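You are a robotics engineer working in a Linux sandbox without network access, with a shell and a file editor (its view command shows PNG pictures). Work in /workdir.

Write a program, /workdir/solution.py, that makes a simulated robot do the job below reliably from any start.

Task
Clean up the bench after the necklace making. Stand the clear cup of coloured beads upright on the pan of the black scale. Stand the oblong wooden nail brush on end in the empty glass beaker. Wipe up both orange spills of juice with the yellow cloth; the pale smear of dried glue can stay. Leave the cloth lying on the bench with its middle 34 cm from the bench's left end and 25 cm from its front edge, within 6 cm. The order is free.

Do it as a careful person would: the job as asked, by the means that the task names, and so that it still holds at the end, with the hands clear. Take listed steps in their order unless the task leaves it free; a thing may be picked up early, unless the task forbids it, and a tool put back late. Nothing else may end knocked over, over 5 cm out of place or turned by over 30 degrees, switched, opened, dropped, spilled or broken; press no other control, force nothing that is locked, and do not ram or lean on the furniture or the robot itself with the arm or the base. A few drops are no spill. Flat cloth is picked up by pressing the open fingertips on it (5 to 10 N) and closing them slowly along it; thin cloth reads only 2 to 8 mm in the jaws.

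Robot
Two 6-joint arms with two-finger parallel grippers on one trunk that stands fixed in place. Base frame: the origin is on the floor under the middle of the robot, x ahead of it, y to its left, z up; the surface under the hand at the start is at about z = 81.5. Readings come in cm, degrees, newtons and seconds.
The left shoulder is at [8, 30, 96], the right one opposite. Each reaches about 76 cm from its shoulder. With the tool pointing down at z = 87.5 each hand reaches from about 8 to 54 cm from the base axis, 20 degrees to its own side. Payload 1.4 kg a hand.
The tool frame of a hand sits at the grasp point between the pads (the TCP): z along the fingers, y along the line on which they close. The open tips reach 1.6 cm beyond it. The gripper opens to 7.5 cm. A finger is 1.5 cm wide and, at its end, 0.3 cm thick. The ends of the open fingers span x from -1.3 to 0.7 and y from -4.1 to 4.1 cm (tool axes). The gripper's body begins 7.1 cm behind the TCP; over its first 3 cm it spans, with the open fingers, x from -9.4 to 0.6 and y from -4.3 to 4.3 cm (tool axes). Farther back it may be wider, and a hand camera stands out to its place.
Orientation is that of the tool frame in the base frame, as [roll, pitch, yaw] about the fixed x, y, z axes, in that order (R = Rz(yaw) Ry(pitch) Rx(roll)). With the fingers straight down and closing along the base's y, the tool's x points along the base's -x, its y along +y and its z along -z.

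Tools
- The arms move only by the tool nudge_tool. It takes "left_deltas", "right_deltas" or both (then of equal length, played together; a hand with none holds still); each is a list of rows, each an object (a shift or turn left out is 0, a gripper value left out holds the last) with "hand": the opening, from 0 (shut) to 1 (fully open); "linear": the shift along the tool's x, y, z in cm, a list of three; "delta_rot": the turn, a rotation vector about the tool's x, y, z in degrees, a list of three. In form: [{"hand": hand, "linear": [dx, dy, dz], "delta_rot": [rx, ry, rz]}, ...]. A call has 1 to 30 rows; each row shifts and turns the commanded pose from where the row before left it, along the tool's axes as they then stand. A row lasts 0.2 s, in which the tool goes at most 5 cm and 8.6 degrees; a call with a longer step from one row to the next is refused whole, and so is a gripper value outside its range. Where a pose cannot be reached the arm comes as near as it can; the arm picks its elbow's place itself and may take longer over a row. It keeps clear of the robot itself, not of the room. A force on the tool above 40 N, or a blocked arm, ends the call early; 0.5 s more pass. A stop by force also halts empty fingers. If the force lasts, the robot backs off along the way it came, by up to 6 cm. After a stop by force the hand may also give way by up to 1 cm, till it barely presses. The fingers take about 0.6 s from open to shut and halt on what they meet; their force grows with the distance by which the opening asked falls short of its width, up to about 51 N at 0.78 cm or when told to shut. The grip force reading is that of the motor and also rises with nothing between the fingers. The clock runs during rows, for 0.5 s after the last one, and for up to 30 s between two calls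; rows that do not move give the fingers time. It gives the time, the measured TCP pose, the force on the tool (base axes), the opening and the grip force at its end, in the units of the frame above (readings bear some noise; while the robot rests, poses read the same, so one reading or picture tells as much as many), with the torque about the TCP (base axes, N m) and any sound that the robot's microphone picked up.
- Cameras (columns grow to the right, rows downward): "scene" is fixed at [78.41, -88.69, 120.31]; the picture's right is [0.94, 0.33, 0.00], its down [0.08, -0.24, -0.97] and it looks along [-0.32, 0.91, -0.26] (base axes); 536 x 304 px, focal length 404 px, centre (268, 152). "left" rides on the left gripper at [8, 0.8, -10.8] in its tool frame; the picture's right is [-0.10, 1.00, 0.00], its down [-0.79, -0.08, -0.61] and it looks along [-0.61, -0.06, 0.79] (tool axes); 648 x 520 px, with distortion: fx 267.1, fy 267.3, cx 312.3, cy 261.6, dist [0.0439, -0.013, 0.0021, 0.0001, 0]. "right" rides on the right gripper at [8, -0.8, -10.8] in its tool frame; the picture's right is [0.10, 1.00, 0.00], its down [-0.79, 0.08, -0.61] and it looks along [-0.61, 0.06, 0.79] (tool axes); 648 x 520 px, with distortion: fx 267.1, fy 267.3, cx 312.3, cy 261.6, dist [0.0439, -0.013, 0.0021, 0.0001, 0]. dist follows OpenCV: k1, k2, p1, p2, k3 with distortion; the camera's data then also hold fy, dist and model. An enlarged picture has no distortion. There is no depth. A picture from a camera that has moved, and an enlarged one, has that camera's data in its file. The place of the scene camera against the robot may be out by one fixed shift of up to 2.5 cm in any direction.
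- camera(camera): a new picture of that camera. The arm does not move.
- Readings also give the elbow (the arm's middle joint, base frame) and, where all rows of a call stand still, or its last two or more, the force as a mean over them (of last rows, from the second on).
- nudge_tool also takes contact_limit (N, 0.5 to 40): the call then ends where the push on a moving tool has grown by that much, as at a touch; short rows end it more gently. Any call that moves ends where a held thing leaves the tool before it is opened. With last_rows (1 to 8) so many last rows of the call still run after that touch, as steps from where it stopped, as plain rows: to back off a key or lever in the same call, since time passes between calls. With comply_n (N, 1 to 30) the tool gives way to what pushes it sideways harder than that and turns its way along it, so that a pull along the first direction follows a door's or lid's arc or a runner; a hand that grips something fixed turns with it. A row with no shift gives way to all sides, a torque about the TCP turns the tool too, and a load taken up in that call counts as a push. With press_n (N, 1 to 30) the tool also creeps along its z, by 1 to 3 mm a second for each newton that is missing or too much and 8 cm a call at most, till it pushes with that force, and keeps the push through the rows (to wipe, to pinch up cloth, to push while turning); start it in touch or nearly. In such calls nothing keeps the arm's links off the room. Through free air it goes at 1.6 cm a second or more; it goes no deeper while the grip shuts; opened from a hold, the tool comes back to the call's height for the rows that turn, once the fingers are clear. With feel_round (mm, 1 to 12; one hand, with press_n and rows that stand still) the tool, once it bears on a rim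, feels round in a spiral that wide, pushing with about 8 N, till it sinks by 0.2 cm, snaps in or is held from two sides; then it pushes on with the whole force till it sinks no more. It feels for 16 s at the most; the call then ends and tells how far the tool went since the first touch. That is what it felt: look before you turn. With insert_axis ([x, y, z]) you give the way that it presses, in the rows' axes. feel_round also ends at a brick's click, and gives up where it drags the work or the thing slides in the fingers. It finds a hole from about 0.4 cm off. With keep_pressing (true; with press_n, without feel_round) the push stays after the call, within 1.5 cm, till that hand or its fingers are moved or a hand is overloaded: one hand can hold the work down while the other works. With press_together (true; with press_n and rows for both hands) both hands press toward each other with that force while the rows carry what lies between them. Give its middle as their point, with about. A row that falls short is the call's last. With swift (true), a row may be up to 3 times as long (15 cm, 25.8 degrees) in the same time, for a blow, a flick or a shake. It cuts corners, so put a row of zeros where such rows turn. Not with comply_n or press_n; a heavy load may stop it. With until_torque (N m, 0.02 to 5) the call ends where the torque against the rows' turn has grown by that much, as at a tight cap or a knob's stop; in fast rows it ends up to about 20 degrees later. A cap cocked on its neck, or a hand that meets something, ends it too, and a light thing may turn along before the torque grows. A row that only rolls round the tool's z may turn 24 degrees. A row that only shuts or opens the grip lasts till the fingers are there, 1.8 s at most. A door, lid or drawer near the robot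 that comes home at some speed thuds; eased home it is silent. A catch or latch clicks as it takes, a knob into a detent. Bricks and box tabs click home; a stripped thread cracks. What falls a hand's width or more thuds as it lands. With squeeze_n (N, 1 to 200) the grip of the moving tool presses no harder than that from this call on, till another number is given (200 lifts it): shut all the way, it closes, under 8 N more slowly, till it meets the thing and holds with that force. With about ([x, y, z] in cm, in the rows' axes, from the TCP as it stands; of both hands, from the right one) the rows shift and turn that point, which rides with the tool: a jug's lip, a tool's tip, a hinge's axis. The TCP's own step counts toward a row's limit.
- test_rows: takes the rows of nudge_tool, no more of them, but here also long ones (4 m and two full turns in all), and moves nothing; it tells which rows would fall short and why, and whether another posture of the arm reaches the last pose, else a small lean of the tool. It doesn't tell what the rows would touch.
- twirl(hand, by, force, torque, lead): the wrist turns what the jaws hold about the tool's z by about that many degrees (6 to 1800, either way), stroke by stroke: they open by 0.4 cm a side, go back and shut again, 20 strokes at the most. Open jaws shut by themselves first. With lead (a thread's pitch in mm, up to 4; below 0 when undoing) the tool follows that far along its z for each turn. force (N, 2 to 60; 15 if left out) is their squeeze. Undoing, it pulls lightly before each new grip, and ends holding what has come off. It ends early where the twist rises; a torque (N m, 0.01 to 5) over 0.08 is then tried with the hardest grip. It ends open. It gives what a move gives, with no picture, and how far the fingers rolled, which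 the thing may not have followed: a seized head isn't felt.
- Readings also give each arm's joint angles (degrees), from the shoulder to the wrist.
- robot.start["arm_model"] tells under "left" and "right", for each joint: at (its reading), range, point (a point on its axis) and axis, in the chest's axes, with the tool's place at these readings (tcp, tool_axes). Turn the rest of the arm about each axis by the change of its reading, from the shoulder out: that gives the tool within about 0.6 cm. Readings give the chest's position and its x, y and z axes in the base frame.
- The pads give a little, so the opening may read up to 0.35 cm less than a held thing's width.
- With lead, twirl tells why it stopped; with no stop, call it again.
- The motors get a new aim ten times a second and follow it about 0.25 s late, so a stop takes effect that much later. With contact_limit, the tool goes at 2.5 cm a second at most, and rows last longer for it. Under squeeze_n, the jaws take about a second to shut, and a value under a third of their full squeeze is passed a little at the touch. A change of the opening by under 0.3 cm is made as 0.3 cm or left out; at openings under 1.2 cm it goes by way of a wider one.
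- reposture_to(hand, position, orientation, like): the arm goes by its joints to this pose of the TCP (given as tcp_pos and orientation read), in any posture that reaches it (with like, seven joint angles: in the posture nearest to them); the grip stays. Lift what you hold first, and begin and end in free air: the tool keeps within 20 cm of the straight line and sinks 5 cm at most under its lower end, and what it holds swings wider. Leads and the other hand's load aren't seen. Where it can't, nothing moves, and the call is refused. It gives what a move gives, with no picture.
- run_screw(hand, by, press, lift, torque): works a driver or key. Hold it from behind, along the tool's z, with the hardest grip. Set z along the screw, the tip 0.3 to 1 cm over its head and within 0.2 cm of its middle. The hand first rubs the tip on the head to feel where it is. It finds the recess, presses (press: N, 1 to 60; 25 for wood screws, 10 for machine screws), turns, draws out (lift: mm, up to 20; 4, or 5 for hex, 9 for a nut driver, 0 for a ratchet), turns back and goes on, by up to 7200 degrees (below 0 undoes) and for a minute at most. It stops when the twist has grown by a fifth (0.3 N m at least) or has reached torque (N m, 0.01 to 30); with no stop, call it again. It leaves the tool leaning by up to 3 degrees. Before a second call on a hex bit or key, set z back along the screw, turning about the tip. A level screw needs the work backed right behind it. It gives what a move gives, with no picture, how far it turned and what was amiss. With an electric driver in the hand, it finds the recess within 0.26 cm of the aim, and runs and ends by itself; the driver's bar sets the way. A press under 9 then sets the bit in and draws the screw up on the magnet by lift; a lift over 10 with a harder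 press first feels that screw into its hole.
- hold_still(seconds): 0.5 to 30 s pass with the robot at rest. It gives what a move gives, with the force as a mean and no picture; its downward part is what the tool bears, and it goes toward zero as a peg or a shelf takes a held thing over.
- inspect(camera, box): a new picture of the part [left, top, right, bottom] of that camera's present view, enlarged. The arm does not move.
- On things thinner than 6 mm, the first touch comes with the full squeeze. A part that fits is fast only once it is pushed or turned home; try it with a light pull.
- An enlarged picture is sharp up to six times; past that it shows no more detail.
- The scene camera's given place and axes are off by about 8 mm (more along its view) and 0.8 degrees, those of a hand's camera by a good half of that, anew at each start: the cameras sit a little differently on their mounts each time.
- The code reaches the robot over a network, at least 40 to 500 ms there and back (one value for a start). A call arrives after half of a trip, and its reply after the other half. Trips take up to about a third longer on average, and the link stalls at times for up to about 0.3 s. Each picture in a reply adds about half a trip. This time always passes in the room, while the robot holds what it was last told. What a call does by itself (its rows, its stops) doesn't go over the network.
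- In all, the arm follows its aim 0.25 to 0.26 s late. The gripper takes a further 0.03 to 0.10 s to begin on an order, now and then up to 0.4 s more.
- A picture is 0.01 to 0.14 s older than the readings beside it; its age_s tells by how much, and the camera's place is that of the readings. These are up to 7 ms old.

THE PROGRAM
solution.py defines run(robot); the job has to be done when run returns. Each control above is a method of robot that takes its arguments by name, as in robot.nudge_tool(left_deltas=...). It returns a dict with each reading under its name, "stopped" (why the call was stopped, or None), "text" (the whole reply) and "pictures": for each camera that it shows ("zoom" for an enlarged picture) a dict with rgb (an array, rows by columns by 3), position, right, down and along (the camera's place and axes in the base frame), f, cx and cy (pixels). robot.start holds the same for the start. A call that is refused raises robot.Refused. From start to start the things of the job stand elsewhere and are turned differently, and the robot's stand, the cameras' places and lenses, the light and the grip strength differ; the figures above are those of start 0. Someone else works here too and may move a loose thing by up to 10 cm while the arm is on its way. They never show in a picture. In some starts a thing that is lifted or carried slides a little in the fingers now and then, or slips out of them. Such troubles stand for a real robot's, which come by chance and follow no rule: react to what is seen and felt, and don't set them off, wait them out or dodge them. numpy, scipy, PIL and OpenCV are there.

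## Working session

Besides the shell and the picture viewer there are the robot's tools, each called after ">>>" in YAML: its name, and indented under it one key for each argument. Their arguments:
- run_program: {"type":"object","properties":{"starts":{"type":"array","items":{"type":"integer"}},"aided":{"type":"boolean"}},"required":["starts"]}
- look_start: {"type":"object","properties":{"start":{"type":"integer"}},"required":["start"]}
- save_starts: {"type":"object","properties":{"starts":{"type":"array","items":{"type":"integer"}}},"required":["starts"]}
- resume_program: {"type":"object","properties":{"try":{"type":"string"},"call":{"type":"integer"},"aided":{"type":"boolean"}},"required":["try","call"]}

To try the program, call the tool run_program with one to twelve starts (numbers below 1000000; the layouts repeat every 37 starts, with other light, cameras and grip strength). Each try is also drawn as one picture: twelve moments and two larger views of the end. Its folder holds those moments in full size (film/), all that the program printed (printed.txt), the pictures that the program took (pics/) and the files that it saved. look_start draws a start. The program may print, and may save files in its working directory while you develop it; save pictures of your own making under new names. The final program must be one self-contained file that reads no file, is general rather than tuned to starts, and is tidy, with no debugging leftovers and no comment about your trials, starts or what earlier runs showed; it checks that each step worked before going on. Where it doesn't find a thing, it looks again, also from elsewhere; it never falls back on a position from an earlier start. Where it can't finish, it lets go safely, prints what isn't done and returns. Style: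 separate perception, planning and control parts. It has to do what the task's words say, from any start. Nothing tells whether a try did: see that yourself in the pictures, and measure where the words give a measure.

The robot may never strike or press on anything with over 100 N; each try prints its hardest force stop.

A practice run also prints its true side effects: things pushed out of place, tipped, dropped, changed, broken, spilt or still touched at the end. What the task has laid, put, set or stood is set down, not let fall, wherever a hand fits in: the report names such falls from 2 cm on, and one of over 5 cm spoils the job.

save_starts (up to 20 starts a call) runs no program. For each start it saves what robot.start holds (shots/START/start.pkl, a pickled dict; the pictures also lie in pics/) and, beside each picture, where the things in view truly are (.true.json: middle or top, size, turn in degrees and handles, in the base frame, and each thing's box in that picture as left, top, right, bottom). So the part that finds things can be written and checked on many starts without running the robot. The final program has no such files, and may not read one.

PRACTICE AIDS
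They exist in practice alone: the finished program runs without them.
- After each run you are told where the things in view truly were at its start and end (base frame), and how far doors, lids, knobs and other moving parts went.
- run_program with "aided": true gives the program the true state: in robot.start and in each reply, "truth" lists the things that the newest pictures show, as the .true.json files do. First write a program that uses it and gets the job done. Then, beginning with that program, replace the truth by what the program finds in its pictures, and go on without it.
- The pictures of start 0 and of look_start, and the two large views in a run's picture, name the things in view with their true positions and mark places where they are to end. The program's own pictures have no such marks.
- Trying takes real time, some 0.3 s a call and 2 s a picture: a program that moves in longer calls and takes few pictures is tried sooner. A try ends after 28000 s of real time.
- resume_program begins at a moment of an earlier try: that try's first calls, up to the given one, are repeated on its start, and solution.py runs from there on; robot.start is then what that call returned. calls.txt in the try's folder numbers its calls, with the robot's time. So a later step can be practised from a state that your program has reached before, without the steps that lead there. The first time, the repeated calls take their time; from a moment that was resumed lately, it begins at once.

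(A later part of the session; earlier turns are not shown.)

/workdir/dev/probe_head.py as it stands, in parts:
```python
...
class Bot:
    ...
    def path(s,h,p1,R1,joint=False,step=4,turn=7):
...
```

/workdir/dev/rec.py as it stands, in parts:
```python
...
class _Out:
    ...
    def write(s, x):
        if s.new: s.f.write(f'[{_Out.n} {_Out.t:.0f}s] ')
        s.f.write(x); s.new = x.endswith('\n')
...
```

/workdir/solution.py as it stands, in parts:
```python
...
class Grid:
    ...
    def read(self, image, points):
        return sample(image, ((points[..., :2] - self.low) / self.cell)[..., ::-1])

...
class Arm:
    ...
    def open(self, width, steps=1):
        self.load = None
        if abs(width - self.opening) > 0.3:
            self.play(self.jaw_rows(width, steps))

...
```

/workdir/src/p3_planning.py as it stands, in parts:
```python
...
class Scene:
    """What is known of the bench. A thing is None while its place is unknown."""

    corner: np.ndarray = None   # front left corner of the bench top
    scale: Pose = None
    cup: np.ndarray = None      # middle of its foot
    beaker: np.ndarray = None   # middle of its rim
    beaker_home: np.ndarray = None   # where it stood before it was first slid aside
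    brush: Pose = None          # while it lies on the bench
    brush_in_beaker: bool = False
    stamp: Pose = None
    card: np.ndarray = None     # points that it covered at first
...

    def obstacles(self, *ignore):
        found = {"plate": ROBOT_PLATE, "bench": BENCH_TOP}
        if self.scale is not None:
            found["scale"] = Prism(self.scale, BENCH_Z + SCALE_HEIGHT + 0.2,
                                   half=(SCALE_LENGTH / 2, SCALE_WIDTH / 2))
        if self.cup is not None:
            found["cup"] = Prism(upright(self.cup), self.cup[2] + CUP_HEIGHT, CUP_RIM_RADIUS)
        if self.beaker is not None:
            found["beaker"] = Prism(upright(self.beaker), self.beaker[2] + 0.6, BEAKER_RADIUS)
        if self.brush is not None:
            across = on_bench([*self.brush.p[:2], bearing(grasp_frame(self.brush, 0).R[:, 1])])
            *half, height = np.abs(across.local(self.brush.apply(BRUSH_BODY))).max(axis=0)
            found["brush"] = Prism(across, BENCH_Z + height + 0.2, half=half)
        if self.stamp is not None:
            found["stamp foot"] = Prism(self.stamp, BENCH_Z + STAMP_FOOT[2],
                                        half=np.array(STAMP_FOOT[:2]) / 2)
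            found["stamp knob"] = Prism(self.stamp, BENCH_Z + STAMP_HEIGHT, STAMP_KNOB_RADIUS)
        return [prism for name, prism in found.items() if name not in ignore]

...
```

View /workdir/view/a.png

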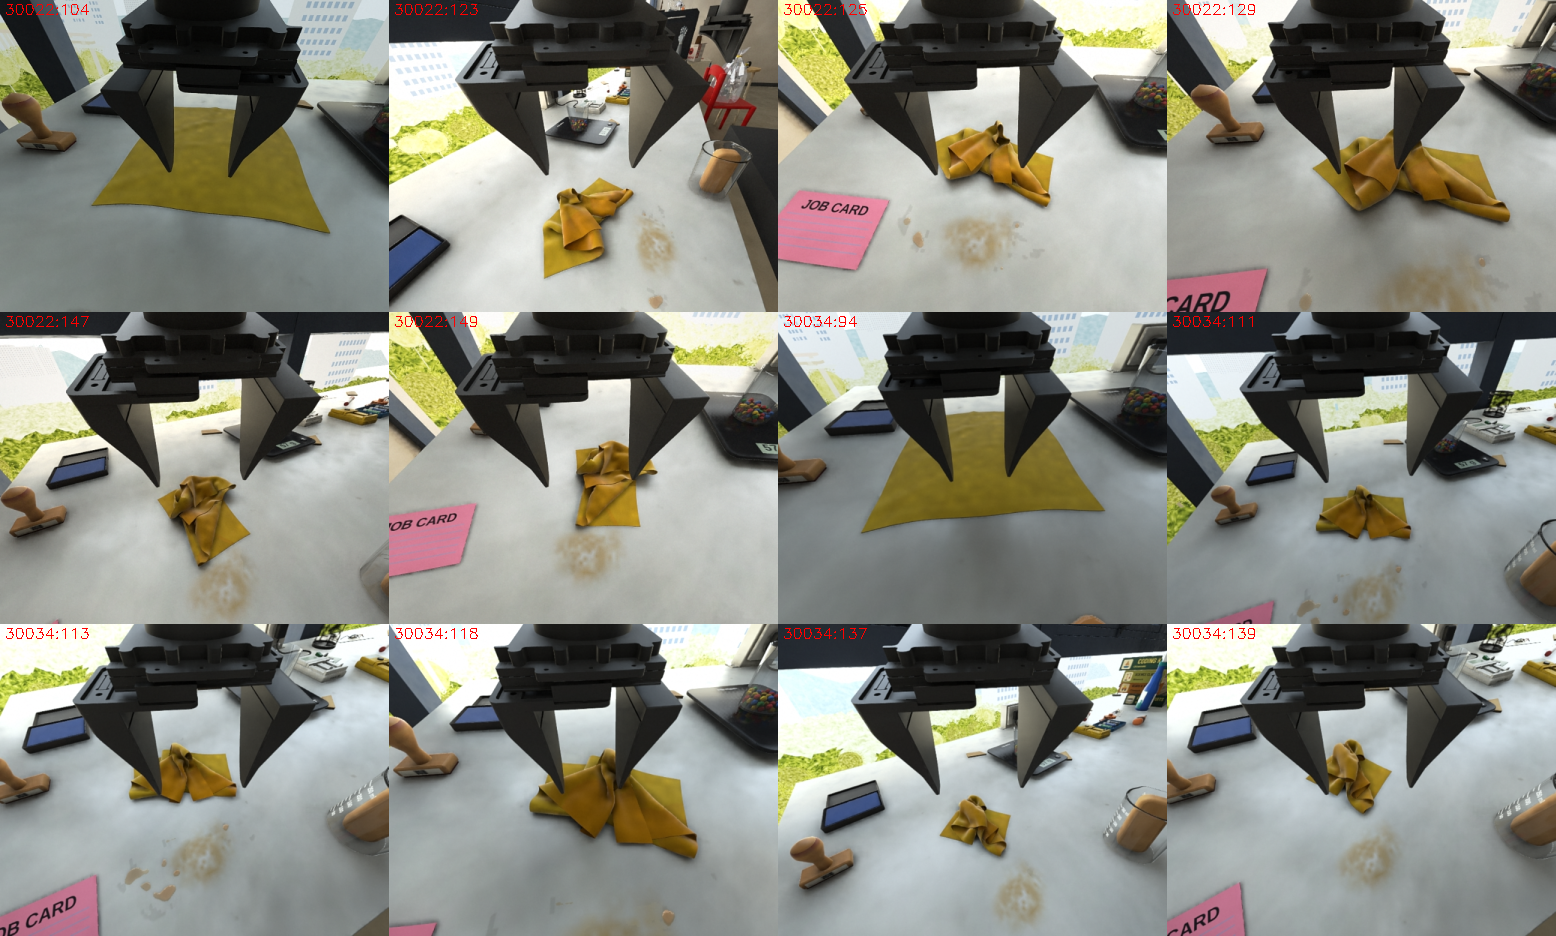

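```bash
cd /workdir; time python dev/cardstat.py 26
```

```text
67 runs; passes [ 0 29 17 19  2]
026_start89 1.8 -15 2 ['43.49', '3.58', '0.11']
028_start2019 2.4 19 3 ['42.32', '0.58', '0.0', '0.0']
028_start2024 2.0 -10 4 ['42.55', '2.52', '0.36', '0.47', '0.0']
036_start106 2.6 50 2 ['48.62', '0.36', '0.0']
036_start89 3.4 -16 2 ['53.66', '4.25', '0.02']
real	2m21.408s
user	4m20.575s
sys	0m12.388s
```

```bash
cd /workdir && python - <<'E'
import sys,re; sys.path.insert(0,'dev')
p='/workdir/src/p3_planning.py'; s=open(p).read()
a=s.index('    corner: np.ndarray = None'); b=s.index('    def obstacles(self')
blk=s[a:b].rstrip('\n').split('\n'); out=[]
for l in blk:
    m=re.match(r'(.*?)\s+# (.*)',l)
    out.append(f'{m[1]:<37}# {m[2]}' if m else l)
open(p,'w').write(s[:a]+'\n'.join(out)+'\n\n'+s[b:]); print('\n'.join(out))
E
dev/build.sh; awk 'length>105' solution.py; python -c "print([(n,n%37) for n in (30043,41237,52811,63350,74906,85123,96478,107655,118042,129391,130764)])"
```

```text
    corner: np.ndarray = None        # front left corner of the bench top
    scale: Pose = None
    cup: np.ndarray = None           # middle of its foot
    beaker: np.ndarray = None        # middle of its rim
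    beaker_home: np.ndarray = None   # where it stood before it was first slid aside
    brush: Pose = None               # while it lies on the bench
    brush_in_beaker: bool = False
    stamp: Pose = None
    card: np.ndarray = None          # points that it covered at first
    cloth: np.ndarray = None         # points that it covers
    spills: np.ndarray = None        # points that the puddles covered at first
    juice: np.ndarray = None         # points that have not been seen clean since
    bare: cKDTree = None             # points of the bench with nothing on them
2126 solution.py
[(30043, 36), (41237, 19), (52811, 12), (63350, 6), (74906, 18), (85123, 23), (96478, 19), (107655, 22), (118042, 12), (129391, 2), (130764, 6)]
```

>>> run_program:
  starts: [30039,30043,41237,52811,63350,74906,85123,96473,107665,118044,129390,130762]

```text
start 30039: the program ran to its end; ended at 516 s after 220 calls; force stops 0; side effects: none; picture: runs/041_start30039/film.png
truly, at the start (base frame, cm): bead cup middle [39.1, -23.3, 85.8], turned 86.0 degrees; kitchen scale pan top [61.8, -38.0, 83.3], turned -90.0 degrees; nail brush middle [42.4, 11.8, 83.2], turned -37.0 degrees; lab beaker middle [31.6, -21.2, 86.2], turned -48.0 degrees; cleaning cloth middle [56.2, -9.2, 81.6], its own corners [[43.9, 3.4, 81.6], [43.5, -20.5, 81.7], [67.7, -21.2, 81.6], [68.1, 2.7, 81.6]], 100% lying open; kitchen scale middle [60.0, -38.0, 82.4], turned -90.0 degrees; kitchen scale tare button middle [51.4, -43.5, 83.4], slid to -0.0 (shut 0.0, open 0.2); plywood offcut middle [52.0, -49.0, 81.8], turned -40.0 degrees; rubber stamp middle [53.0, 15.0, 85.4], turned -90.0 degrees; index card middle [32.0, 12.0, 81.6], turned -90.0 degrees; plywood offcut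 middle [73.0, -27.0, 81.8], turned -110.0 degrees; battery charger middle [66.0, -60.0, 82.9], turned -90.0 degrees; ink pad middle [70.0, 11.0, 82.3], turned -90.0 degrees
truly, at the end (base frame, cm): bead cup middle [61.0, -37.9, 87.6], turned 45.0 degrees; kitchen scale pan top [61.8, -38.0, 83.3], turned -90.0 degrees; nail brush middle [32.0, -25.2, 86.5], turned 116.0 degrees; lab beaker middle [31.7, -24.8, 86.2], turned -47.0 degrees; cleaning cloth middle [46.3, -8.6, 82.3], its own corners [[46.3, -5.2, 84.5], [39.2, -4.7, 81.6], [44.5, -18.0, 81.6], [54.3, -2.8, 81.6]], 30% lying open; long workbench top [56.0, -60.0, 81.5], turned -90.0 degrees; kitchen scale tare button middle [51.4, -43.5, 83.4], slid to -0.0 (shut 0.0, open 0.2); plywood offcut middle [52.0, -49.0, 81.8], turned -40.0 degrees
truly, parts that move: kitchen scale tare button slides from 0 (shut) to 2 (open) mm: -0 at the start, -0 to -0 on the way, -0 at the end; left spring contact slides from 0 (shut) to 4 (open) mm: -0 at the start, -0 to -0 on the way, -0 at the end; right spring contact slides from 0 (shut) to 4 (open) mm: -0 at the start, -0 to -0 on the way, -0 at the end; tester spring contact slides from 0 (shut) to 4 (open) mm: -0 at the start, -0 to -0 on the way, -0 at the end; test key slides from 0 (shut) to 2 (open) mm: -0 at the start, -0 to -0 on the way, -0 at the end; charger switch turns from -12 (shut) to 12 (open) degrees: -12 at the start, -12 to -12 on the way, -12 at the end

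start 30043: the program ran to its end; ended at 369 s after 199 calls; force stops 0; side effects: none; picture: runs/041_start30043/film.png
truly, at the start (base frame, cm): bead cup middle [40.5, -41.3, 85.8], turned -88.0 degrees; kitchen scale pan top [61.8, -38.0, 83.3], turned -90.0 degrees; nail brush middle [44.6, 19.9, 83.2], turned 94.0 degrees; lab beaker middle [33.0, -24.6, 86.2], turned 29.0 degrees; cleaning cloth middle [56.2, -9.2, 81.6], its own corners [[43.9, 3.4, 81.6], [43.5, -20.5, 81.7], [67.7, -21.2, 81.6], [68.1, 2.7, 81.6]], 100% lying open; rubber stamp middle [53.0, 15.0, 85.4], turned -90.0 degrees; index card middle [32.0, 12.0, 81.6], turned -90.0 degrees; plywood offcut middle [52.0, -49.0, 81.8], turned -40.0 degrees; kitchen scale tare button middle [51.4, -43.5, 83.4], slid to -0.0 (shut 0.0, open 0.2); ink pad middle [70.0, 11.0, 82.3], turned -90.0 degrees; rechargeable battery middle [56.0, -85.2, 82.6], turned 0.0 degrees; kitchen scale middle [60.0, -38.0, 82.4], turned -90.0 degrees; battery tray middle [56.0, -89.0, 82.4], turned -90.0 degrees; rechargeable battery middle [56.0, -89.2, 82.6], turned 0.0 degrees
truly, at the end (base frame, cm): bead cup middle [60.9, -37.8, 87.6], turned -107.0 degrees; kitchen scale pan top [61.8, -38.0, 83.3], turned -90.0 degrees; nail brush middle [33.9, -24.7, 86.6], turned -61.0 degrees; lab beaker middle [33.1, -24.5, 86.2], turned 31.0 degrees; cleaning cloth middle [44.5, -5.8, 82.5], its own corners [[40.1, -1.6, 82.1], [39.0, -3.1, 82.8], [41.5, -16.0, 81.6], [50.9, 1.7, 81.6]], 32% lying open; long workbench top [56.0, -60.0, 81.5], turned -90.0 degrees; kitchen scale tare button middle [51.4, -43.5, 83.4], slid to -0.0 (shut 0.0, open 0.2); plywood offcut middle [52.0, -49.0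, 81.8], turned -40.0 degrees
truly, parts that move: kitchen scale tare button slides from 0 (shut) to 2 (open) mm: -0 at the start, -0 to -0 on the way, -0 at the end; left spring contact slides from 0 (shut) to 4 (open) mm: -0 at the start, -0 to -0 on the way, -0 at the end; right spring contact slides from 0 (shut) to 4 (open) mm: -0 at the start, -0 to -0 on the way, -0 at the end; tester spring contact slides from 0 (shut) to 4 (open) mm: -0 at the start, -0 to -0 on the way, -0 at the end; test key slides from 0 (shut) to 2 (open) mm: -0 at the start, -0 to -0 on the way, -0 at the end; charger switch turns from -12 (shut) to 12 (open) degrees: -12 at the start, -12 to -12 on the way, -12 at the end

start 41237: the program ran to its end; ended at 435 s after 198 calls; force stops 0; side effects: none; picture: runs/041_start41237/film.png
truly, at the start (base frame, cm): bead cup middle [39.6, -24.5, 85.8], turned 173.0 degrees; kitchen scale pan top [61.8, -33.0, 83.3], turned -90.0 degrees; nail brush middle [45.9, 25.4, 83.2], turned -62.0 degrees; lab beaker middle [24.2, -19.8, 86.2], turned -147.0 degrees; cleaning cloth middle [56.2, -4.2, 81.6], its own corners [[43.9, 8.4, 81.6], [43.5, -15.5, 81.7], [67.7, -16.2, 81.6], [68.1, 7.7, 81.6]], 100% lying open; long workbench top [56.0, -55.0, 81.5], turned -90.0 degrees; index card middle [32.0, 17.0, 81.6], turned -90.0 degrees; rubber stamp middle [53.0, 20.0, 85.4], turned -90.0 degrees; kitchen scale tare button middle [51.4, -38.5, 83.4], slid to -0.0 (shut 0.0, open 0.2); plywood offcut middle [52.0, -44.0, 81.8], turned -40.0 degrees; kitchen scale middle [60.0, -33.0, 82.4], turned -90.0 degrees; ink pad middle [70.0, 16.0, 82.3], turned -90.0 degrees; left spring contact middle [61.1, -53.2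, 84.1], slid to -0.0 (shut 0.0, open 0.4); right spring contact middle [61.1, -56.8, 84.1], slid to -0.0 (shut 0.0, open 0.4); plywood offcut middle [73.0, -22.0, 81.8], turned -110.0 degrees; battery charger middle [66.0, -55.0, 82.9], turned -90.0 degrees
truly, at the end (base frame, cm): bead cup middle [59.8, -32.7, 87.6], turned 133.0 degrees; kitchen scale pan top [61.8, -33.0, 83.3], turned -90.0 degrees; nail brush middle [24.4, -20.6, 86.6], turned 105.0 degrees; lab beaker middle [24.3, -19.9, 86.2], turned -148.0 degrees; cleaning cloth middle [44.9, -3.8, 82.6], its own corners [[43.8, -9.5, 82.2], [37.1, -3.9, 82.0], [46.2, -7.5, 81.6], [50.0, -4.4, 84.1]], 21% lying open; long workbench top [56.0, -55.0, 81.5], turned -90.0 degrees; plywood offcut middle [52.0, -44.0, 81.8], turned -40.0 degrees; kitchen scale tare button middle [51.4, -38.5, 83.4], slid to -0.0 (shut 0.0, open 0.2); index card middle [32.0, 17.0, 81.6], turned -90.0 degrees
truly, parts that move: kitchen scale tare button slides from 0 (shut) to 2 (open) mm: -0 at the start, -0 to -0 on the way, -0 at the end; left spring contact slides from 0 (shut) to 4 (open) mm: -0 at the start, -0 to -0 on the way, -0 at the end; right spring contact slides from 0 (shut) to 4 (open) mm: -0 at the start, -0 to -0 on the way, -0 at the end; charger switch turns from -12 (shut) to 12 (open) degrees: -12 at the start, -12 to -12 on the way, -12 at the end; tester spring contact slides from 0 (shut) to 4 (open) mm: -0 at the start, -0 to -0 on the way, -0 at the end; test key slides from 0 (shut) to 2 (open) mm: -0 at the start, -0 to -0 on the way, -0 at the end

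start 52811: the program ran to its end; ended at 377 s after 177 calls; force stops 0; side effects: none; picture: runs/041_start52811/film.png
truly, at the start (base frame, cm): bead cup middle [38.0, -26.0, 85.8], turned -148.0 degrees; kitchen scale pan top [61.8, -23.0, 83.3], turned -90.0 degrees; nail brush middle [42.6, 31.5, 83.2], turned 96.0 degrees; lab beaker middle [27.3, -16.8, 86.2], turned -170.0 degrees; cleaning cloth middle [56.2, 5.8, 81.6], its own corners [[43.9, 18.4, 81.6], [43.5, -5.5, 81.7], [67.7, -6.2, 81.6], [68.1, 17.7, 81.6]], 100% lying open; long workbench top [56.0, -45.0, 81.5], turned -90.0 degrees; kitchen scale tare button middle [51.4, -28.5, 83.4], slid to -0.0 (shut 0.0, open 0.2); plywood offcut middle [52.0, -34.0, 81.8], turned -40.0 degrees; index card middle [32.0, 27.0, 81.6], turned -90.0 degrees; kitchen scale middle [60.0, -23.0, 82.4], turned -90.0 degrees; rubber stamp middle [53.0, 30.0, 85.4], turned -90.0 degrees; left spring contact middle [61.1, -43.2, 84.1], slid to -0.0 (shut 0.0, open 0.4); right spring contact middle [61.1, -46.8, 84.1], slid to -0.0 (shut 0.0, open 0.4); battery charger middle [66.0, -45.0, 82.9], turned -90.0 degrees; charger switch middle [69.5, -47.7, 84.6], turned to -12.0 degrees (shut -12.0, open 12.0); ink pad middle [70.0, 26.0, 82.3], turned -90.0 degrees
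truly, at the end (base frame, cm): bead cup middle [59.7, -23.0, 87.6], turned -171.0 degrees; kitchen scale pan top [61.8, -23.0, 83.3], turned -90.0 degrees; nail brush middle [27.2, -17.3, 86.6], turned -74.0 degrees; lab beaker middle [27.2, -16.8, 86.2], turned -170.0 degrees; cleaning cloth middle [44.8, 8.3, 82.6], its own corners [[40.7, 5.0, 81.6], [43.4, 5.3, 86.2], [52.1, 5.3, 81.6], [39.0, 15.8, 81.6]], 22% lying open; index card middle [32.0, 27.0, 81.6], turned -90.0 degrees; tester spring contact middle [52.1, -59.3, 84.1], slid to -0.0 (shut 0.0, open 0.4); plywood offcut middle [52.0, -34.0, 81.8], turned -40.0 degrees; kitchen scale tare button middle [51.4, -28.5, 83.4], slid to -0.0 (shut 0.0, open 0.2); battery tester middle [57.0, -60.0, 82.9], turned -98.0 degrees; rubber stamp middle [53.0, 30.0, 85.4], turned -90.0 degrees; rechargeable battery middle [56.0, -70.2, 82.6], turned 0.0 degrees
truly, parts that move: kitchen scale tare button slides from 0 (shut) to 2 (open) mm: -0 at the start, -0 to -0 on the way, -0 at the end; left spring contact slides from 0 (shut) to 4 (open) mm: -0 at the start, -0 to -0 on the way, -0 at the end; right spring contact slides from 0 (shut) to 4 (open) mm: -0 at the start, -0 to -0 on the way, -0 at the end; charger switch turns from -12 (shut) to 12 (open) degrees: -12 at the start, -12 to -12 on the way, -12 at the end; test key slides from 0 (shut) to 2 (open) mm: -0 at the start, -0 to -0 on the way, -0 at the end; tester spring contact slides from 0 (shut) to 4 (open) mm: -0 at the start, -0 to -0 on the way, -0 at the end

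start 63350: the program ran to its end; ended at 432 s after 216 calls; force stops 0; side effects: none; picture: runs/041_start63350/film.png
truly, at the start (base frame, cm): bead cup middle [42.4, -25.8, 85.8], turned -94.0 degrees; kitchen scale pan top [61.8, -23.0, 83.3], turned -90.0 degrees; nail brush middle [45.4, 30.4, 83.2], turned 86.0 degrees; lab beaker middle [28.8, -19.7, 86.2], turned 88.0 degrees; cleaning cloth middle [56.2, 5.8, 81.6], its own corners [[43.9, 18.4, 81.6], [43.5, -5.5, 81.7], [67.7, -6.2, 81.6], [68.1, 17.7, 81.6]], 100% lying open; long workbench top [56.0, -45.0, 81.5], turned -90.0 degrees; index card middle [32.0, 27.0, 81.6], turned -90.0 degrees; rubber stamp middle [53.0, 30.0, 85.4], turned -90.0 degrees; plywood offcut middle [52.0, -34.0, 81.8], turned -40.0 degrees; ink pad middle [70.0, 26.0, 82.3], turned -90.0 degrees; kitchen scale middle [60.0, -23.0, 82.4], turned -90.0 degrees; tester spring contact middle [52.1, -59.3, 84.1], slid to -0.0 (shut 0.0, open 0.4); battery charger middle [66.0, -45.0, 82.9], turned -90.0 degrees; battery tester middle [57.0, -60.0, 82.9], turned -98.0 degrees; test key middle [59.2, -60.3, 84.4], slid to -0.0 (shut 0.0, open 0.2); charger switch middle [69.5, -47.7, 84.6], turned to -12.0 degrees (shut -12.0, open 12.0)
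truly, at the end (base frame, cm): bead cup middle [60.8, -22.2, 87.6], turned -120.0 degrees; kitchen scale pan top [61.8, -23.0, 83.3], turned -90.0 degrees; nail brush middle [29.5, -19.8, 86.6], turned -65.0 degrees; lab beaker middle [28.9, -19.7, 86.2], turned 88.0 degrees; cleaning cloth middle [44.8, 8.0, 82.4], its own corners [[40.3, 10.3, 81.6], [38.4, 7.7, 81.6], [48.5, 0.0, 81.6], [46.8, 18.0, 81.6]], 29% lying open; long workbench top [56.0, -45.0, 81.5], turned -90.0 degrees; index card middle [32.0, 27.0, 81.6], turned -90.0 degrees; tester spring contact middle [52.1, -59.3, 84.1], slid to -0.0 (shut 0.0, open 0.4); plywood offcut middle [52.0, -34.0, 81.8], turned -40.0 degrees; rubber stamp middle [53.0, 30.0, 85.4], turned -90.0 degrees; battery tester middle [57.0, -60.0, 82.9], turned -98.0 degrees; kitchen scale tare button middle [51.4, -28.5, 83.4], slid to -0.0 (shut 0.0, open 0.2); test key middle [59.2, -60.3, 84.4], slid to -0.0 (shut 0.0, open 0.2); rechargeable battery middle [56.0, -70.2, 82.6], turned 0.0 degrees
truly, parts that move: tester spring contact slides from 0 (shut) to 4 (open) mm: -0 at the start, -0 to -0 on the way, -0 at the end; test key slides from 0 (shut) to 2 (open) mm: -0 at the start, -0 to -0 on the way, -0 at the end; charger switch turns from -12 (shut) to 12 (open) degrees: -12 at the start, -12 to -12 on the way, -12 at the end; kitchen scale tare button slides from 0 (shut) to 2 (open) mm: -0 at the start, -0 to -0 on the way, -0 at the end; left spring contact slides from 0 (shut) to 4 (open) mm: -0 at the start, -0 to -0 on the way, -0 at the end; right spring contact slides from 0 (shut) to 4 (open) mm: -0 at the start, -0 to -0 on the way, -0 at the end
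Planning anew: the brush has moved.
Looking again: the beaker is out of this hand's reach.
Looking again: the left arm cannot reach there.

start 74906: the program ran to its end; ended at 486 s after 218 calls; force stops 0; side effects: none; picture: runs/041_start74906/film.png
truly, at the start (base frame, cm): bead cup middle [42.5, -35.2, 85.8], turned -109.0 degrees; kitchen scale pan top [61.8, -33.0, 83.3], turned -90.0 degrees; nail brush middle [48.2, 14.9, 83.2], turned 88.0 degrees; lab beaker middle [38.9, -22.0, 86.2], turned 29.0 degrees; cleaning cloth middle [56.2, -4.2, 81.6], its own corners [[43.9, 8.4, 81.6], [43.5, -15.5, 81.7], [67.7, -16.2, 81.6], [68.1, 7.7, 81.6]], 100% lying open; long workbench top [56.0, -55.0, 81.5], turned -90.0 degrees; index card middle [32.0, 17.0, 81.6], turned -90.0 degrees; rubber stamp middle [53.0, 20.0, 85.4], turned -90.0 degrees; plywood offcut middle [52.0, -44.0, 81.8], turned -40.0 degrees; kitchen scale tare button middle [51.4, -38.5, 83.4], slid to -0.0 (shut 0.0, open 0.2); ink pad middle [70.0, 16.0, 82.3], turned -90.0 degrees; battery tray middle [56.0, -84.0, 82.4], turned -90.0 degrees; battery charger middle [66.0, -55.0, 82.9], turned -90.0 degrees; kitchen scale middle [60.0, -33.0, 82.4], turned -90.0 degrees; rechargeable battery middle [56.0, -88.2, 82.6], turned 0.0 degrees
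truly, at the end (base frame, cm): bead cup middle [60.7, -32.8, 87.6], turned -115.0 degrees; kitchen scale pan top [61.8, -33.0, 83.3], turned -90.0 degrees; nail brush middle [39.8, -21.8, 86.6], turned -58.0 degrees; lab beaker middle [39.1, -21.9, 86.2], turned 32.0 degrees; cleaning cloth middle [44.8, -6.9, 82.5], its own corners [[41.5, -10.2, 81.9], [42.2, -6.1, 83.2], [49.4, -14.5, 81.6], [38.6, 3.3, 81.6]], 27% lying open; long workbench top [56.0, -55.0, 81.5], turned -90.0 degrees; plywood offcut middle [52.0, -44.0, 81.8], turned -40.0 degrees; kitchen scale tare button middle [51.4, -38.5, 83.4], slid to -0.0 (shut 0.0, open 0.2); index card middle [32.1, 17.1, 81.6], turned -89.0 degrees
truly, parts that move: kitchen scale tare button slides from 0 (shut) to 2 (open) mm: -0 at the start, -0 to -0 on the way, -0 at the end; right spring contact slides from 0 (shut) to 4 (open) mm: -0 at the start, -0 to -0 on the way, -0 at the end; left spring contact slides from 0 (shut) to 4 (open) mm: -0 at the start, -0 to -0 on the way, -0 at the end; charger switch turns from -12 (shut) to 12 (open) degrees: -12 at the start, -12 to -12 on the way, -12 at the end; tester spring contact slides from 0 (shut) to 4 (open) mm: -0 at the start, -0 to -0 on the way, -0 at the end; test key slides from 0 (shut) to 2 (open) mm: -0 at the start, -0 to -0 on the way, -0 at the end

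start 85123: the program ran to its end; ended at 406 s after 208 calls; force stops 0; side effects: none; picture: runs/041_start85123/film.png
truly, at the start (base frame, cm): bead cup middle [41.1, 1.8, 85.8], turned -106.0 degrees; kitchen scale pan top [66.8, 2.0, 83.3], turned -90.0 degrees; nail brush middle [45.2, 51.7, 83.2], turned 53.0 degrees; lab beaker middle [30.7, 15.0, 86.2], turned 98.0 degrees; cleaning cloth middle [61.2, 30.8, 81.6], its own corners [[48.9, 43.4, 81.6], [48.5, 19.5, 81.7], [72.7, 18.8, 81.6], [73.1, 42.7, 81.6]], 100% lying open; tester spring contact middle [57.1, -34.3, 84.1], slid to -0.0 (shut 0.0, open 0.4); index card middle [37.0, 52.0, 81.6], turned -90.0 degrees; battery tester middle [62.0, -35.0, 82.9], turned -98.0 degrees; right spring contact middle [66.1, -21.8, 84.1], slid to -0.0 (shut 0.0, open 0.4); plywood offcut middle [57.0, -9.0, 81.8], turned -40.0 degrees; rechargeable battery middle [61.0, -49.2, 82.6], turned 0.0 degrees; battery tray middle [61.0, -49.0, 82.4], turned -90.0 degrees; rubber stamp middle [58.0, 55.0, 85.4], turned -90.0 degrees; kitchen scale tare button middle [56.4, -3.5, 83.4], slid to -0.0 (shut 0.0, open 0.2); rechargeable battery middle [61.0, -53.2, 82.6], turned 0.0 degrees; tools drawer middle [41.2, 33.0, 55.4], slid to 0.0 (shut 0.0, open 35.0)
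truly, at the end (base frame, cm): bead cup middle [63.2, 1.4, 87.6], turned 141.0 degrees; kitchen scale pan top [66.8, 2.0, 83.3], turned -90.0 degrees; lab beaker middle [31.1, 15.3, 86.2], turned 97.0 degrees; cleaning cloth middle [50.8, 33.1, 82.3], its own corners [[46.2, 36.2, 81.6], [44.8, 28.9, 82.0], [54.0, 24.1, 81.6], [56.0, 41.8, 81.6]], 31% lying open; long workbench top [61.0, -20.0, 81.5], turned -90.0 degrees; index card middle [37.0, 52.0, 81.6], turned -90.0 degrees; rubber stamp middle [58.0, 55.0, 85.4], turned -90.0 degrees; cross screwdriver middle [55.0, -68.0, 83.0], turned -84.0 degrees; tester spring contact middle [57.1, -34.3, 84.1], slid to -0.0 (shut 0.0, open 0.4); rechargeable battery middle [61.0, -53.2, 82.6], turned 0.0 degrees; rechargeable battery middle [61.0, -49.2, 82.6], turned 0.0 degrees; battery tray middle [61.0, -49.0, 82.4], turned -90.0 degrees
truly, parts that move: tester spring contact slides from 0 (shut) to 4 (open) mm: -0 at the start, -0 to -0 on the way, -0 at the end; right spring contact slides from 0 (shut) to 4 (open) mm: -0 at the start, -0 to -0 on the way, -0 at the end; kitchen scale tare button slides from 0 (shut) to 2 (open) mm: -0 at the start, -0 to -0 on the way, -0 at the end; tools drawer slides from 0 (shut) to 350 (open) mm: 0 at the start, 0 to 0 on the way, 0 at the end; charger switch turns from -12 (shut) to 12 (open) degrees: -12 at the start, -12 to -12 on the way, -12 at the end; test key slides from 0 (shut) to 2 (open) mm: -0 at the start, -0 to -0 on the way, -0 at the end; left spring contact slides from 0 (shut) to 4 (open) mm: -0 at the start, -0 to -0 on the way, -0 at the end
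Looking again: the scale is not under the cup.

start 96473: the program ran to its end; ended at 322 s after 164 calls; force stops 0; side effects: none; picture: runs/041_start96473/film.png
truly, at the start (base frame, cm): bead cup middle [42.8, -34.0, 85.8], turned 88.0 degrees; kitchen scale pan top [61.8, -33.0, 83.3], turned -90.0 degrees; nail brush middle [41.7, 22.1, 83.2], turned 10.0 degrees; lab beaker middle [31.6, -20.5, 86.2], turned 88.0 degrees; cleaning cloth middle [56.2, -4.2, 81.6], its own corners [[43.9, 8.4, 81.6], [43.5, -15.5, 81.7], [67.7, -16.2, 81.6], [68.1, 7.7, 81.6]], 100% lying open; long workbench top [56.0, -55.0, 81.5], turned -90.0 degrees; index card middle [32.0, 17.0, 81.6], turned -90.0 degrees; rubber stamp middle [53.0, 20.0, 85.4], turned -90.0 degrees; plywood offcut middle [52.0, -44.0, 81.8], turned -40.0 degrees; kitchen scale tare button middle [51.4, -38.5, 83.4], slid to -0.0 (shut 0.0, open 0.2); battery tester middle [57.0, -70.0, 82.9], turned -98.0 degrees; ink pad middle [70.0, 16.0, 82.3], turned -90.0 degrees; battery tray middle [56.0, -84.0, 82.4], turned -90.0 degrees; battery charger middle [66.0, -55.0, 82.9], turned -90.0 degrees; rechargeable battery middle [56.0, -88.2, 82.6], turned 0.0 degrees; kitchen scale middle [60.0, -33.0, 82.4], turned -90.0 degrees
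truly, at the end (base frame, cm): bead cup middle [60.6, -32.5, 87.6], turned 66.0 degrees; kitchen scale pan top [61.8, -33.0, 83.3], turned -90.0 degrees; nail brush middle [31.6, -19.7, 86.6], turned 113.0 degrees; lab beaker middle [31.6, -20.4, 86.2], turned 88.0 degrees; cleaning cloth middle [44.6, -1.4, 82.3], its own corners [[40.2, -0.6, 81.6], [38.4, -6.1, 83.1], [48.9, -11.2, 81.6], [47.2, 11.5, 81.6]], 39% lying open; long workbench top [56.0, -55.0, 81.5], turned -90.0 degrees; plywood offcut middle [52.0, -44.0, 81.8], turned -40.0 degrees; kitchen scale tare button middle [51.4, -38.5, 83.4], slid to -0.0 (shut 0.0, open 0.2); index card middle [29.7, 16.7, 81.6], turned -112.0 degrees
truly, parts that move: kitchen scale tare button slides from 0 (shut) to 2 (open) mm: -0 at the start, -0 to -0 on the way, -0 at the end; left spring contact slides from 0 (shut) to 4 (open) mm: -0 at the start, -0 to -0 on the way, -0 at the end; right spring contact slides from 0 (shut) to 4 (open) mm: -0 at the start, -0 to -0 on the way, -0 at the end; charger switch turns from -12 (shut) to 12 (open) degrees: -12 at the start, -12 to -12 on the way, -12 at the end; tester spring contact slides from 0 (shut) to 4 (open) mm: -0 at the start, -0 to -0 on the way, -0 at the end; test key slides from 0 (shut) to 2 (open) mm: -0 at the start, -0 to -0 on the way, -0 at the end

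start 107665: the program ran to its end; ended at 366 s after 177 calls; force stops 0; side effects: none; picture: runs/041_start107665/film.png
truly, at the start (base frame, cm): bead cup middle [39.1, -23.3, 85.8], turned 86.0 degrees; kitchen scale pan top [61.8, -38.0, 83.3], turned -90.0 degrees; nail brush middle [42.4, 11.8, 83.2], turned -37.0 degrees; lab beaker middle [31.6, -21.2, 86.2], turned -48.0 degrees; cleaning cloth middle [56.2, -9.2, 81.6], its own corners [[43.9, 3.4, 81.6], [43.5, -20.5, 81.7], [67.7, -21.2, 81.6], [68.1, 2.7, 81.6]], 100% lying open; long workbench top [56.0, -60.0, 81.5], turned -90.0 degrees; kitchen scale middle [60.0, -38.0, 82.4], turned -90.0 degrees; kitchen scale tare button middle [51.4, -43.5, 83.4], slid to -0.0 (shut 0.0, open 0.2); plywood offcut middle [52.0, -49.0, 81.8], turned -40.0 degrees; rubber stamp middle [53.0, 15.0, 85.4], turned -90.0 degrees; index card middle [32.0, 12.0, 81.6], turned -90.0 degrees; plywood offcut middle [73.0, -27.0, 81.8], turned -110.0 degrees; battery charger middle [66.0, -60.0, 82.9], turned -90.0 degrees; ink pad middle [70.0, 11.0, 82.3], turned -90.0 degrees; charger switch middle [69.5, -62.7, 84.6], turned to -12.0 degrees (shut -12.0, open 12.0)
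truly, at the end (base frame, cm): bead cup middle [60.7, -38.1, 87.6], turned 51.0 degrees; kitchen scale pan top [61.8, -38.0, 83.3], turned -90.0 degrees; nail brush middle [30.2, -17.9, 86.6], turned 112.0 degrees; lab beaker middle [29.5, -17.6, 86.2], turned -55.0 degrees; cleaning cloth middle [46.0, -7.1, 82.3], its own corners [[42.0, -9.0, 82.9], [39.2, -9.6, 83.2], [50.5, -16.1, 81.6], [45.1, 5.6, 81.6]], 34% lying open; long workbench top [56.0, -60.0, 81.5], turned -90.0 degrees; plywood offcut middle [52.0, -49.0, 81.8], turned -40.0 degrees
truly, parts that move: kitchen scale tare button slides from 0 (shut) to 2 (open) mm: -0 at the start, -0 to -0 on the way, -0 at the end; charger switch turns from -12 (shut) to 12 (open) degrees: -12 at the start, -12 to -12 on the way, -12 at the end; left spring contact slides from 0 (shut) to 4 (open) mm: -0 at the start, -0 to -0 on the way, -0 at the end; right spring contact slides from 0 (shut) to 4 (open) mm: -0 at the start, -0 to -0 on the way, -0 at the end; tester spring contact slides from 0 (shut) to 4 (open) mm: -0 at the start, -0 to -0 on the way, -0 at the end; test key slides from 0 (shut) to 2 (open) mm: -0 at the start, -0 to -0 on the way, -0 at the end; tools drawer slides from 0 (shut) to 350 (open) mm: 0 at the start, 0 to 0 on the way, 0 at the end
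Planning anew: the beaker has not slid as planned.

start 118044: the program ran to its end; ended at 439 s after 194 calls; force stops 0; side effects: none; picture: runs/041_start118044/film.png
truly, at the start (base frame, cm): bead cup middle [42.8, -34.0, 85.8], turned 88.0 degrees; kitchen scale pan top [61.8, -33.0, 83.3], turned -90.0 degrees; nail brush middle [41.7, 22.1, 83.2], turned 10.0 degrees; lab beaker middle [31.6, -20.5, 86.2], turned 88.0 degrees; cleaning cloth middle [56.2, -4.2, 81.6], its own corners [[43.9, 8.4, 81.6], [43.5, -15.5, 81.7], [67.7, -16.2, 81.6], [68.1, 7.7, 81.6]], 100% lying open; long workbench top [56.0, -55.0, 81.5], turned -90.0 degrees; index card middle [32.0, 17.0, 81.6], turned -90.0 degrees; rubber stamp middle [53.0, 20.0, 85.4], turned -90.0 degrees; plywood offcut middle [52.0, -44.0, 81.8], turned -40.0 degrees; kitchen scale tare button middle [51.4, -38.5, 83.4], slid to -0.0 (shut 0.0, open 0.2); ink pad middle [70.0, 16.0, 82.3], turned -90.0 degrees; battery tester middle [57.0, -70.0, 82.9], turned -98.0 degrees; right spring contact middle [61.1, -56.8, 84.1], slid to -0.0 (shut 0.0, open 0.4); left spring contact middle [61.1, -53.2, 84.1], slid to -0.0 (shut 0.0, open 0.4); battery tray middle [56.0, -84.0, 82.4], turned -90.0 degrees; battery charger middle [66.0, -55.0, 82.9], turned -90.0 degrees
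truly, at the end (base frame, cm): bead cup middle [60.3, -33.3, 87.6], turned 69.0 degrees; kitchen scale pan top [61.8, -33.0, 83.3], turned -90.0 degrees; nail brush middle [31.9, -20.7, 86.6], turned 119.0 degrees; lab beaker middle [31.6, -20.6, 86.2], turned 88.0 degrees; cleaning cloth middle [45.6, -4.1, 82.5], its own corners [[41.0, -4.9, 82.1], [39.9, -3.1, 82.0], [40.6, -11.1, 81.6], [45.9, 5.1, 81.6]], 26% lying open; long workbench top [56.0, -55.0, 81.5], turned -90.0 degrees; plywood offcut middle [52.0, -44.0, 81.8], turned -40.0 degrees; kitchen scale tare button middle [51.4, -38.5, 83.4], slid to -0.0 (shut 0.0, open 0.2); index card middle [32.6, 20.0, 81.6], turned -75.0 degrees
truly, parts that move: kitchen scale tare button slides from 0 (shut) to 2 (open) mm: -0 at the start, -0 to -0 on the way, -0 at the end; right spring contact slides from 0 (shut) to 4 (open) mm: -0 at the start, -0 to -0 on the way, -0 at the end; left spring contact slides from 0 (shut) to 4 (open) mm: -0 at the start, -0 to -0 on the way, -0 at the end; charger switch turns from -12 (shut) to 12 (open) degrees: -12 at the start, -12 to -12 on the way, -12 at the end; tester spring contact slides from 0 (shut) to 4 (open) mm: -0 at the start, -0 to -0 on the way, -0 at the end; test key slides from 0 (shut) to 2 (open) mm: -0 at the start, -0 to -0 on the way, -0 at the end
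Planning anew: the brush has moved.

start 129390: the program ran to its end; ended at 404 s after 215 calls; force stops 0; side effects: none; picture: runs/041_start129390/film.png
truly, at the start (base frame, cm): bead cup middle [40.9, 15.2, 85.8], turned -125.0 degrees; kitchen scale pan top [61.8, 7.0, 83.3], turned -90.0 degrees; nail brush middle [45.9, 55.5, 83.2], turned 55.0 degrees; lab beaker middle [24.6, 16.5, 86.2], turned -31.0 degrees; cleaning cloth middle [56.2, 35.8, 81.6], its own corners [[43.9, 48.4, 81.6], [43.5, 24.5, 81.7], [67.7, 23.8, 81.6], [68.1, 47.7, 81.6]], 100% lying open; long workbench top [56.0, -15.0, 81.5], turned -90.0 degrees; tester spring contact middle [52.1, -29.3, 84.1], slid to -0.0 (shut 0.0, open 0.4); battery tester middle [57.0, -30.0, 82.9], turned -98.0 degrees; rechargeable battery middle [56.0, -40.2, 82.6], turned 0.0 degrees; rechargeable battery middle [56.0, -44.2, 82.6], turned 0.0 degrees; battery tray middle [56.0, -44.0, 82.4], turned -90.0 degrees; rechargeable battery middle [56.0, -48.2, 82.6], turned 0.0 degrees; right spring contact middle [61.1, -16.8, 84.1], slid to -0.0 (shut 0.0, open 0.4); left spring contact middle [61.1, -13.2, 84.1], slid to -0.0 (shut 0.0, open 0.4); index card middle [32.0, 57.0, 81.6], turned -90.0 degrees; plywood offcut middle [52.0, -4.0, 81.8], turned -40.0 degrees
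truly, at the end (base frame, cm): bead cup middle [59.4, 7.4, 87.6], turned -108.0 degrees; nail brush middle [24.7, 15.9, 86.6], turned -15.0 degrees; lab beaker middle [24.4, 16.6, 86.2], turned -32.0 degrees; cleaning cloth middle [45.8, 39.0, 82.2], its own corners [[39.6, 38.3, 81.6], [40.5, 35.6, 81.6], [50.6, 28.6, 81.6], [46.5, 51.2, 81.6]], 35% lying open; long workbench top [56.0, -15.0, 81.5], turned -90.0 degrees; index card middle [32.0, 57.0, 81.6], turned -90.0 degrees; cross screwdriver middle [50.0, -63.0, 83.0], turned -84.0 degrees; rubber stamp middle [53.0, 60.0, 85.4], turned -90.0 degrees; rechargeable battery middle [56.0, -48.2, 82.6], turned 0.0 degrees; rechargeable battery middle [56.0, -44.2, 82.6], turned 0.0 degrees; battery tray middle [56.0, -44.0, 82.4], turned -90.0 degrees; rechargeable battery middle [56.0, -40.2, 82.6], turned 0.0 degrees; tester spring contact middle [52.1, -29.3, 84.1], slid to -0.0 (shut 0.0, open 0.4); failed print middle [61.0, -53.0, 82.3], turned -90.0 degrees
truly, parts that move: tester spring contact slides from 0 (shut) to 4 (open) mm: -0 at the start, -0 to -0 on the way, -0 at the end; right spring contact slides from 0 (shut) to 4 (open) mm: -0 at the start, -0 to -0 on the way, -0 at the end; left spring contact slides from 0 (shut) to 4 (open) mm: -0 at the start, -0 to -0 on the way, -0 at the end; kitchen scale tare button slides from 0 (shut) to 2 (open) mm: -0 at the start, -0 to -0 on the way, -0 at the end; test key slides from 0 (shut) to 2 (open) mm: -0 at the start, -0 to -0 on the way, -0 at the end; charger switch turns from -12 (shut) to 12 (open) degrees: -12 at the start, -12 to -12 on the way, -12 at the end
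Looking again: the left arm stopped: stopped in row 12 (left hand): the held thing left the tool; the commanded pose is now the measured one.

start 130762: the program ran to its end; ended at 398 s after 195 calls; force stops 0; side effects: none; picture: runs/041_start130762/film.png
truly, at the start (base frame, cm): bead cup middle [40.3, -17.8, 85.8], turned 155.0 degrees; kitchen scale pan top [61.8, -23.0, 83.3], turned -90.0 degrees; nail brush middle [47.2, 31.1, 83.2], turned -90.0 degrees; lab beaker middle [23.3, -12.3, 86.2], turned 15.0 degrees; cleaning cloth middle [56.2, 5.8, 81.6], its own corners [[43.9, 18.4, 81.6], [43.5, -5.5, 81.7], [67.7, -6.2, 81.6], [68.1, 17.7, 81.6]], 100% lying open; long workbench top [56.0, -45.0, 81.5], turned -90.0 degrees; index card middle [32.0, 27.0, 81.6], turned -90.0 degrees; kitchen scale tare button middle [51.4, -28.5, 83.4], slid to -0.0 (shut 0.0, open 0.2); rubber stamp middle [53.0, 30.0, 85.4], turned -90.0 degrees; plywood offcut middle [52.0, -34.0, 81.8], turned -40.0 degrees; kitchen scale middle [60.0, -23.0, 82.4], turned -90.0 degrees; ink pad middle [70.0, 26.0, 82.3], turned -90.0 degrees; battery charger middle [66.0, -45.0, 82.9], turned -90.0 degrees; charger switch middle [69.5, -47.7, 84.6], turned to -12.0 degrees (shut -12.0, open 12.0); battery tester middle [57.0, -60.0, 82.9], turned -98.0 degrees; test key middle [59.2, -60.3, 84.4], slid to -0.0 (shut 0.0, open 0.2)
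truly, at the end (base frame, cm): bead cup middle [60.6, -22.2, 87.6], turned 124.0 degrees; kitchen scale pan top [61.8, -23.0, 83.3], turned -90.0 degrees; lab beaker middle [23.3, -12.3, 86.2], turned 15.0 degrees; cleaning cloth middle [45.2, 4.3, 82.5], its own corners [[39.7, 5.5, 81.6], [41.6, 1.2, 84.3], [48.9, -3.3, 81.7], [46.3, 13.5, 81.6]], 25% lying open; long workbench top [56.0, -45.0, 81.5], turned -90.0 degrees; index card middle [32.0, 27.0, 81.6], turned -90.0 degrees; plywood offcut middle [52.0, -34.0, 81.8], turned -40.0 degrees; battery tester middle [57.0, -60.0, 82.9], turned -98.0 degrees; kitchen scale tare button middle [51.4, -28.5, 83.4], slid to -0.0 (shut 0.0, open 0.2); rubber stamp middle [53.0, 30.0, 85.4], turned -90.0 degrees; test key middle [59.2, -60.3, 84.4], slid to -0.0 (shut 0.0, open 0.2); rechargeable battery middle [56.0, -70.2, 82.6], turned 0.0 degrees
truly, parts that move: kitchen scale tare button slides from 0 (shut) to 2 (open) mm: -0 at the start, -0 to -0 on the way, -0 at the end; charger switch turns from -12 (shut) to 12 (open) degrees: -12 at the start, -12 to -12 on the way, -12 at the end; test key slides from 0 (shut) to 2 (open) mm: -0 at the start, -0 to -0 on the way, -0 at the end; left spring contact slides from 0 (shut) to 4 (open) mm: -0 at the start, -0 to -0 on the way, -0 at the end; right spring contact slides from 0 (shut) to 4 (open) mm: -0 at the start, -0 to -0 on the way, -0 at the end; tester spring contact slides from 0 (shut) to 4 (open) mm: -0 at the start, -0 to -0 on the way, -0 at the end; tools drawer slides from 0 (shut) to 350 (open) mm: 0 at the start, 0 to 0 on the way, 0 at the end
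```

```bash
cd /workdir && cp solution.py /tmp/solution_041.py
python dev/endf.py 041; for r in 041_start107665 041_start96473 041_start118044; do grep camera runs/$r/calls.txt | awk '$1>36{printf "%s:%d ",$1,$2}'; echo; done
```

```text
39:64 42:68 50:87 54:95 59:108 61:112 69:135 73:146 76:152 80:160 82:167 84:170 89:177 95:188 99:200 101:202 103:205 113:237 115:239 119:248 138:312 140:315 145:324 147:327 149:329 151:332 153:334 155:337 157:339 159:342 162:346 164:348 166:351 168:353 170:355 172:358 174:360 176:363 
39:58 42:62 46:74 50:82 55:94 57:98 64:118 67:128 70:133 77:144 79:152 84:158 91:171 95:183 99:194 104:209 125:265 128:275 132:283 134:285 136:288 138:290 140:292 142:295 144:297 146:299 149:303 151:306 153:308 155:310 157:312 159:315 161:317 163:319 
39:66 42:70 46:84 50:92 55:106 57:111 61:120 64:126 73:150 76:160 79:166 83:174 85:182 88:187 95:201 99:207 103:220 107:228 126:290 130:302 135:317 155:375 158:385 162:393 164:396 166:399 168:401 170:404 172:407 174:409 176:412 179:417 181:419 183:422 185:424 187:427 189:430 191:433 193:436 
```

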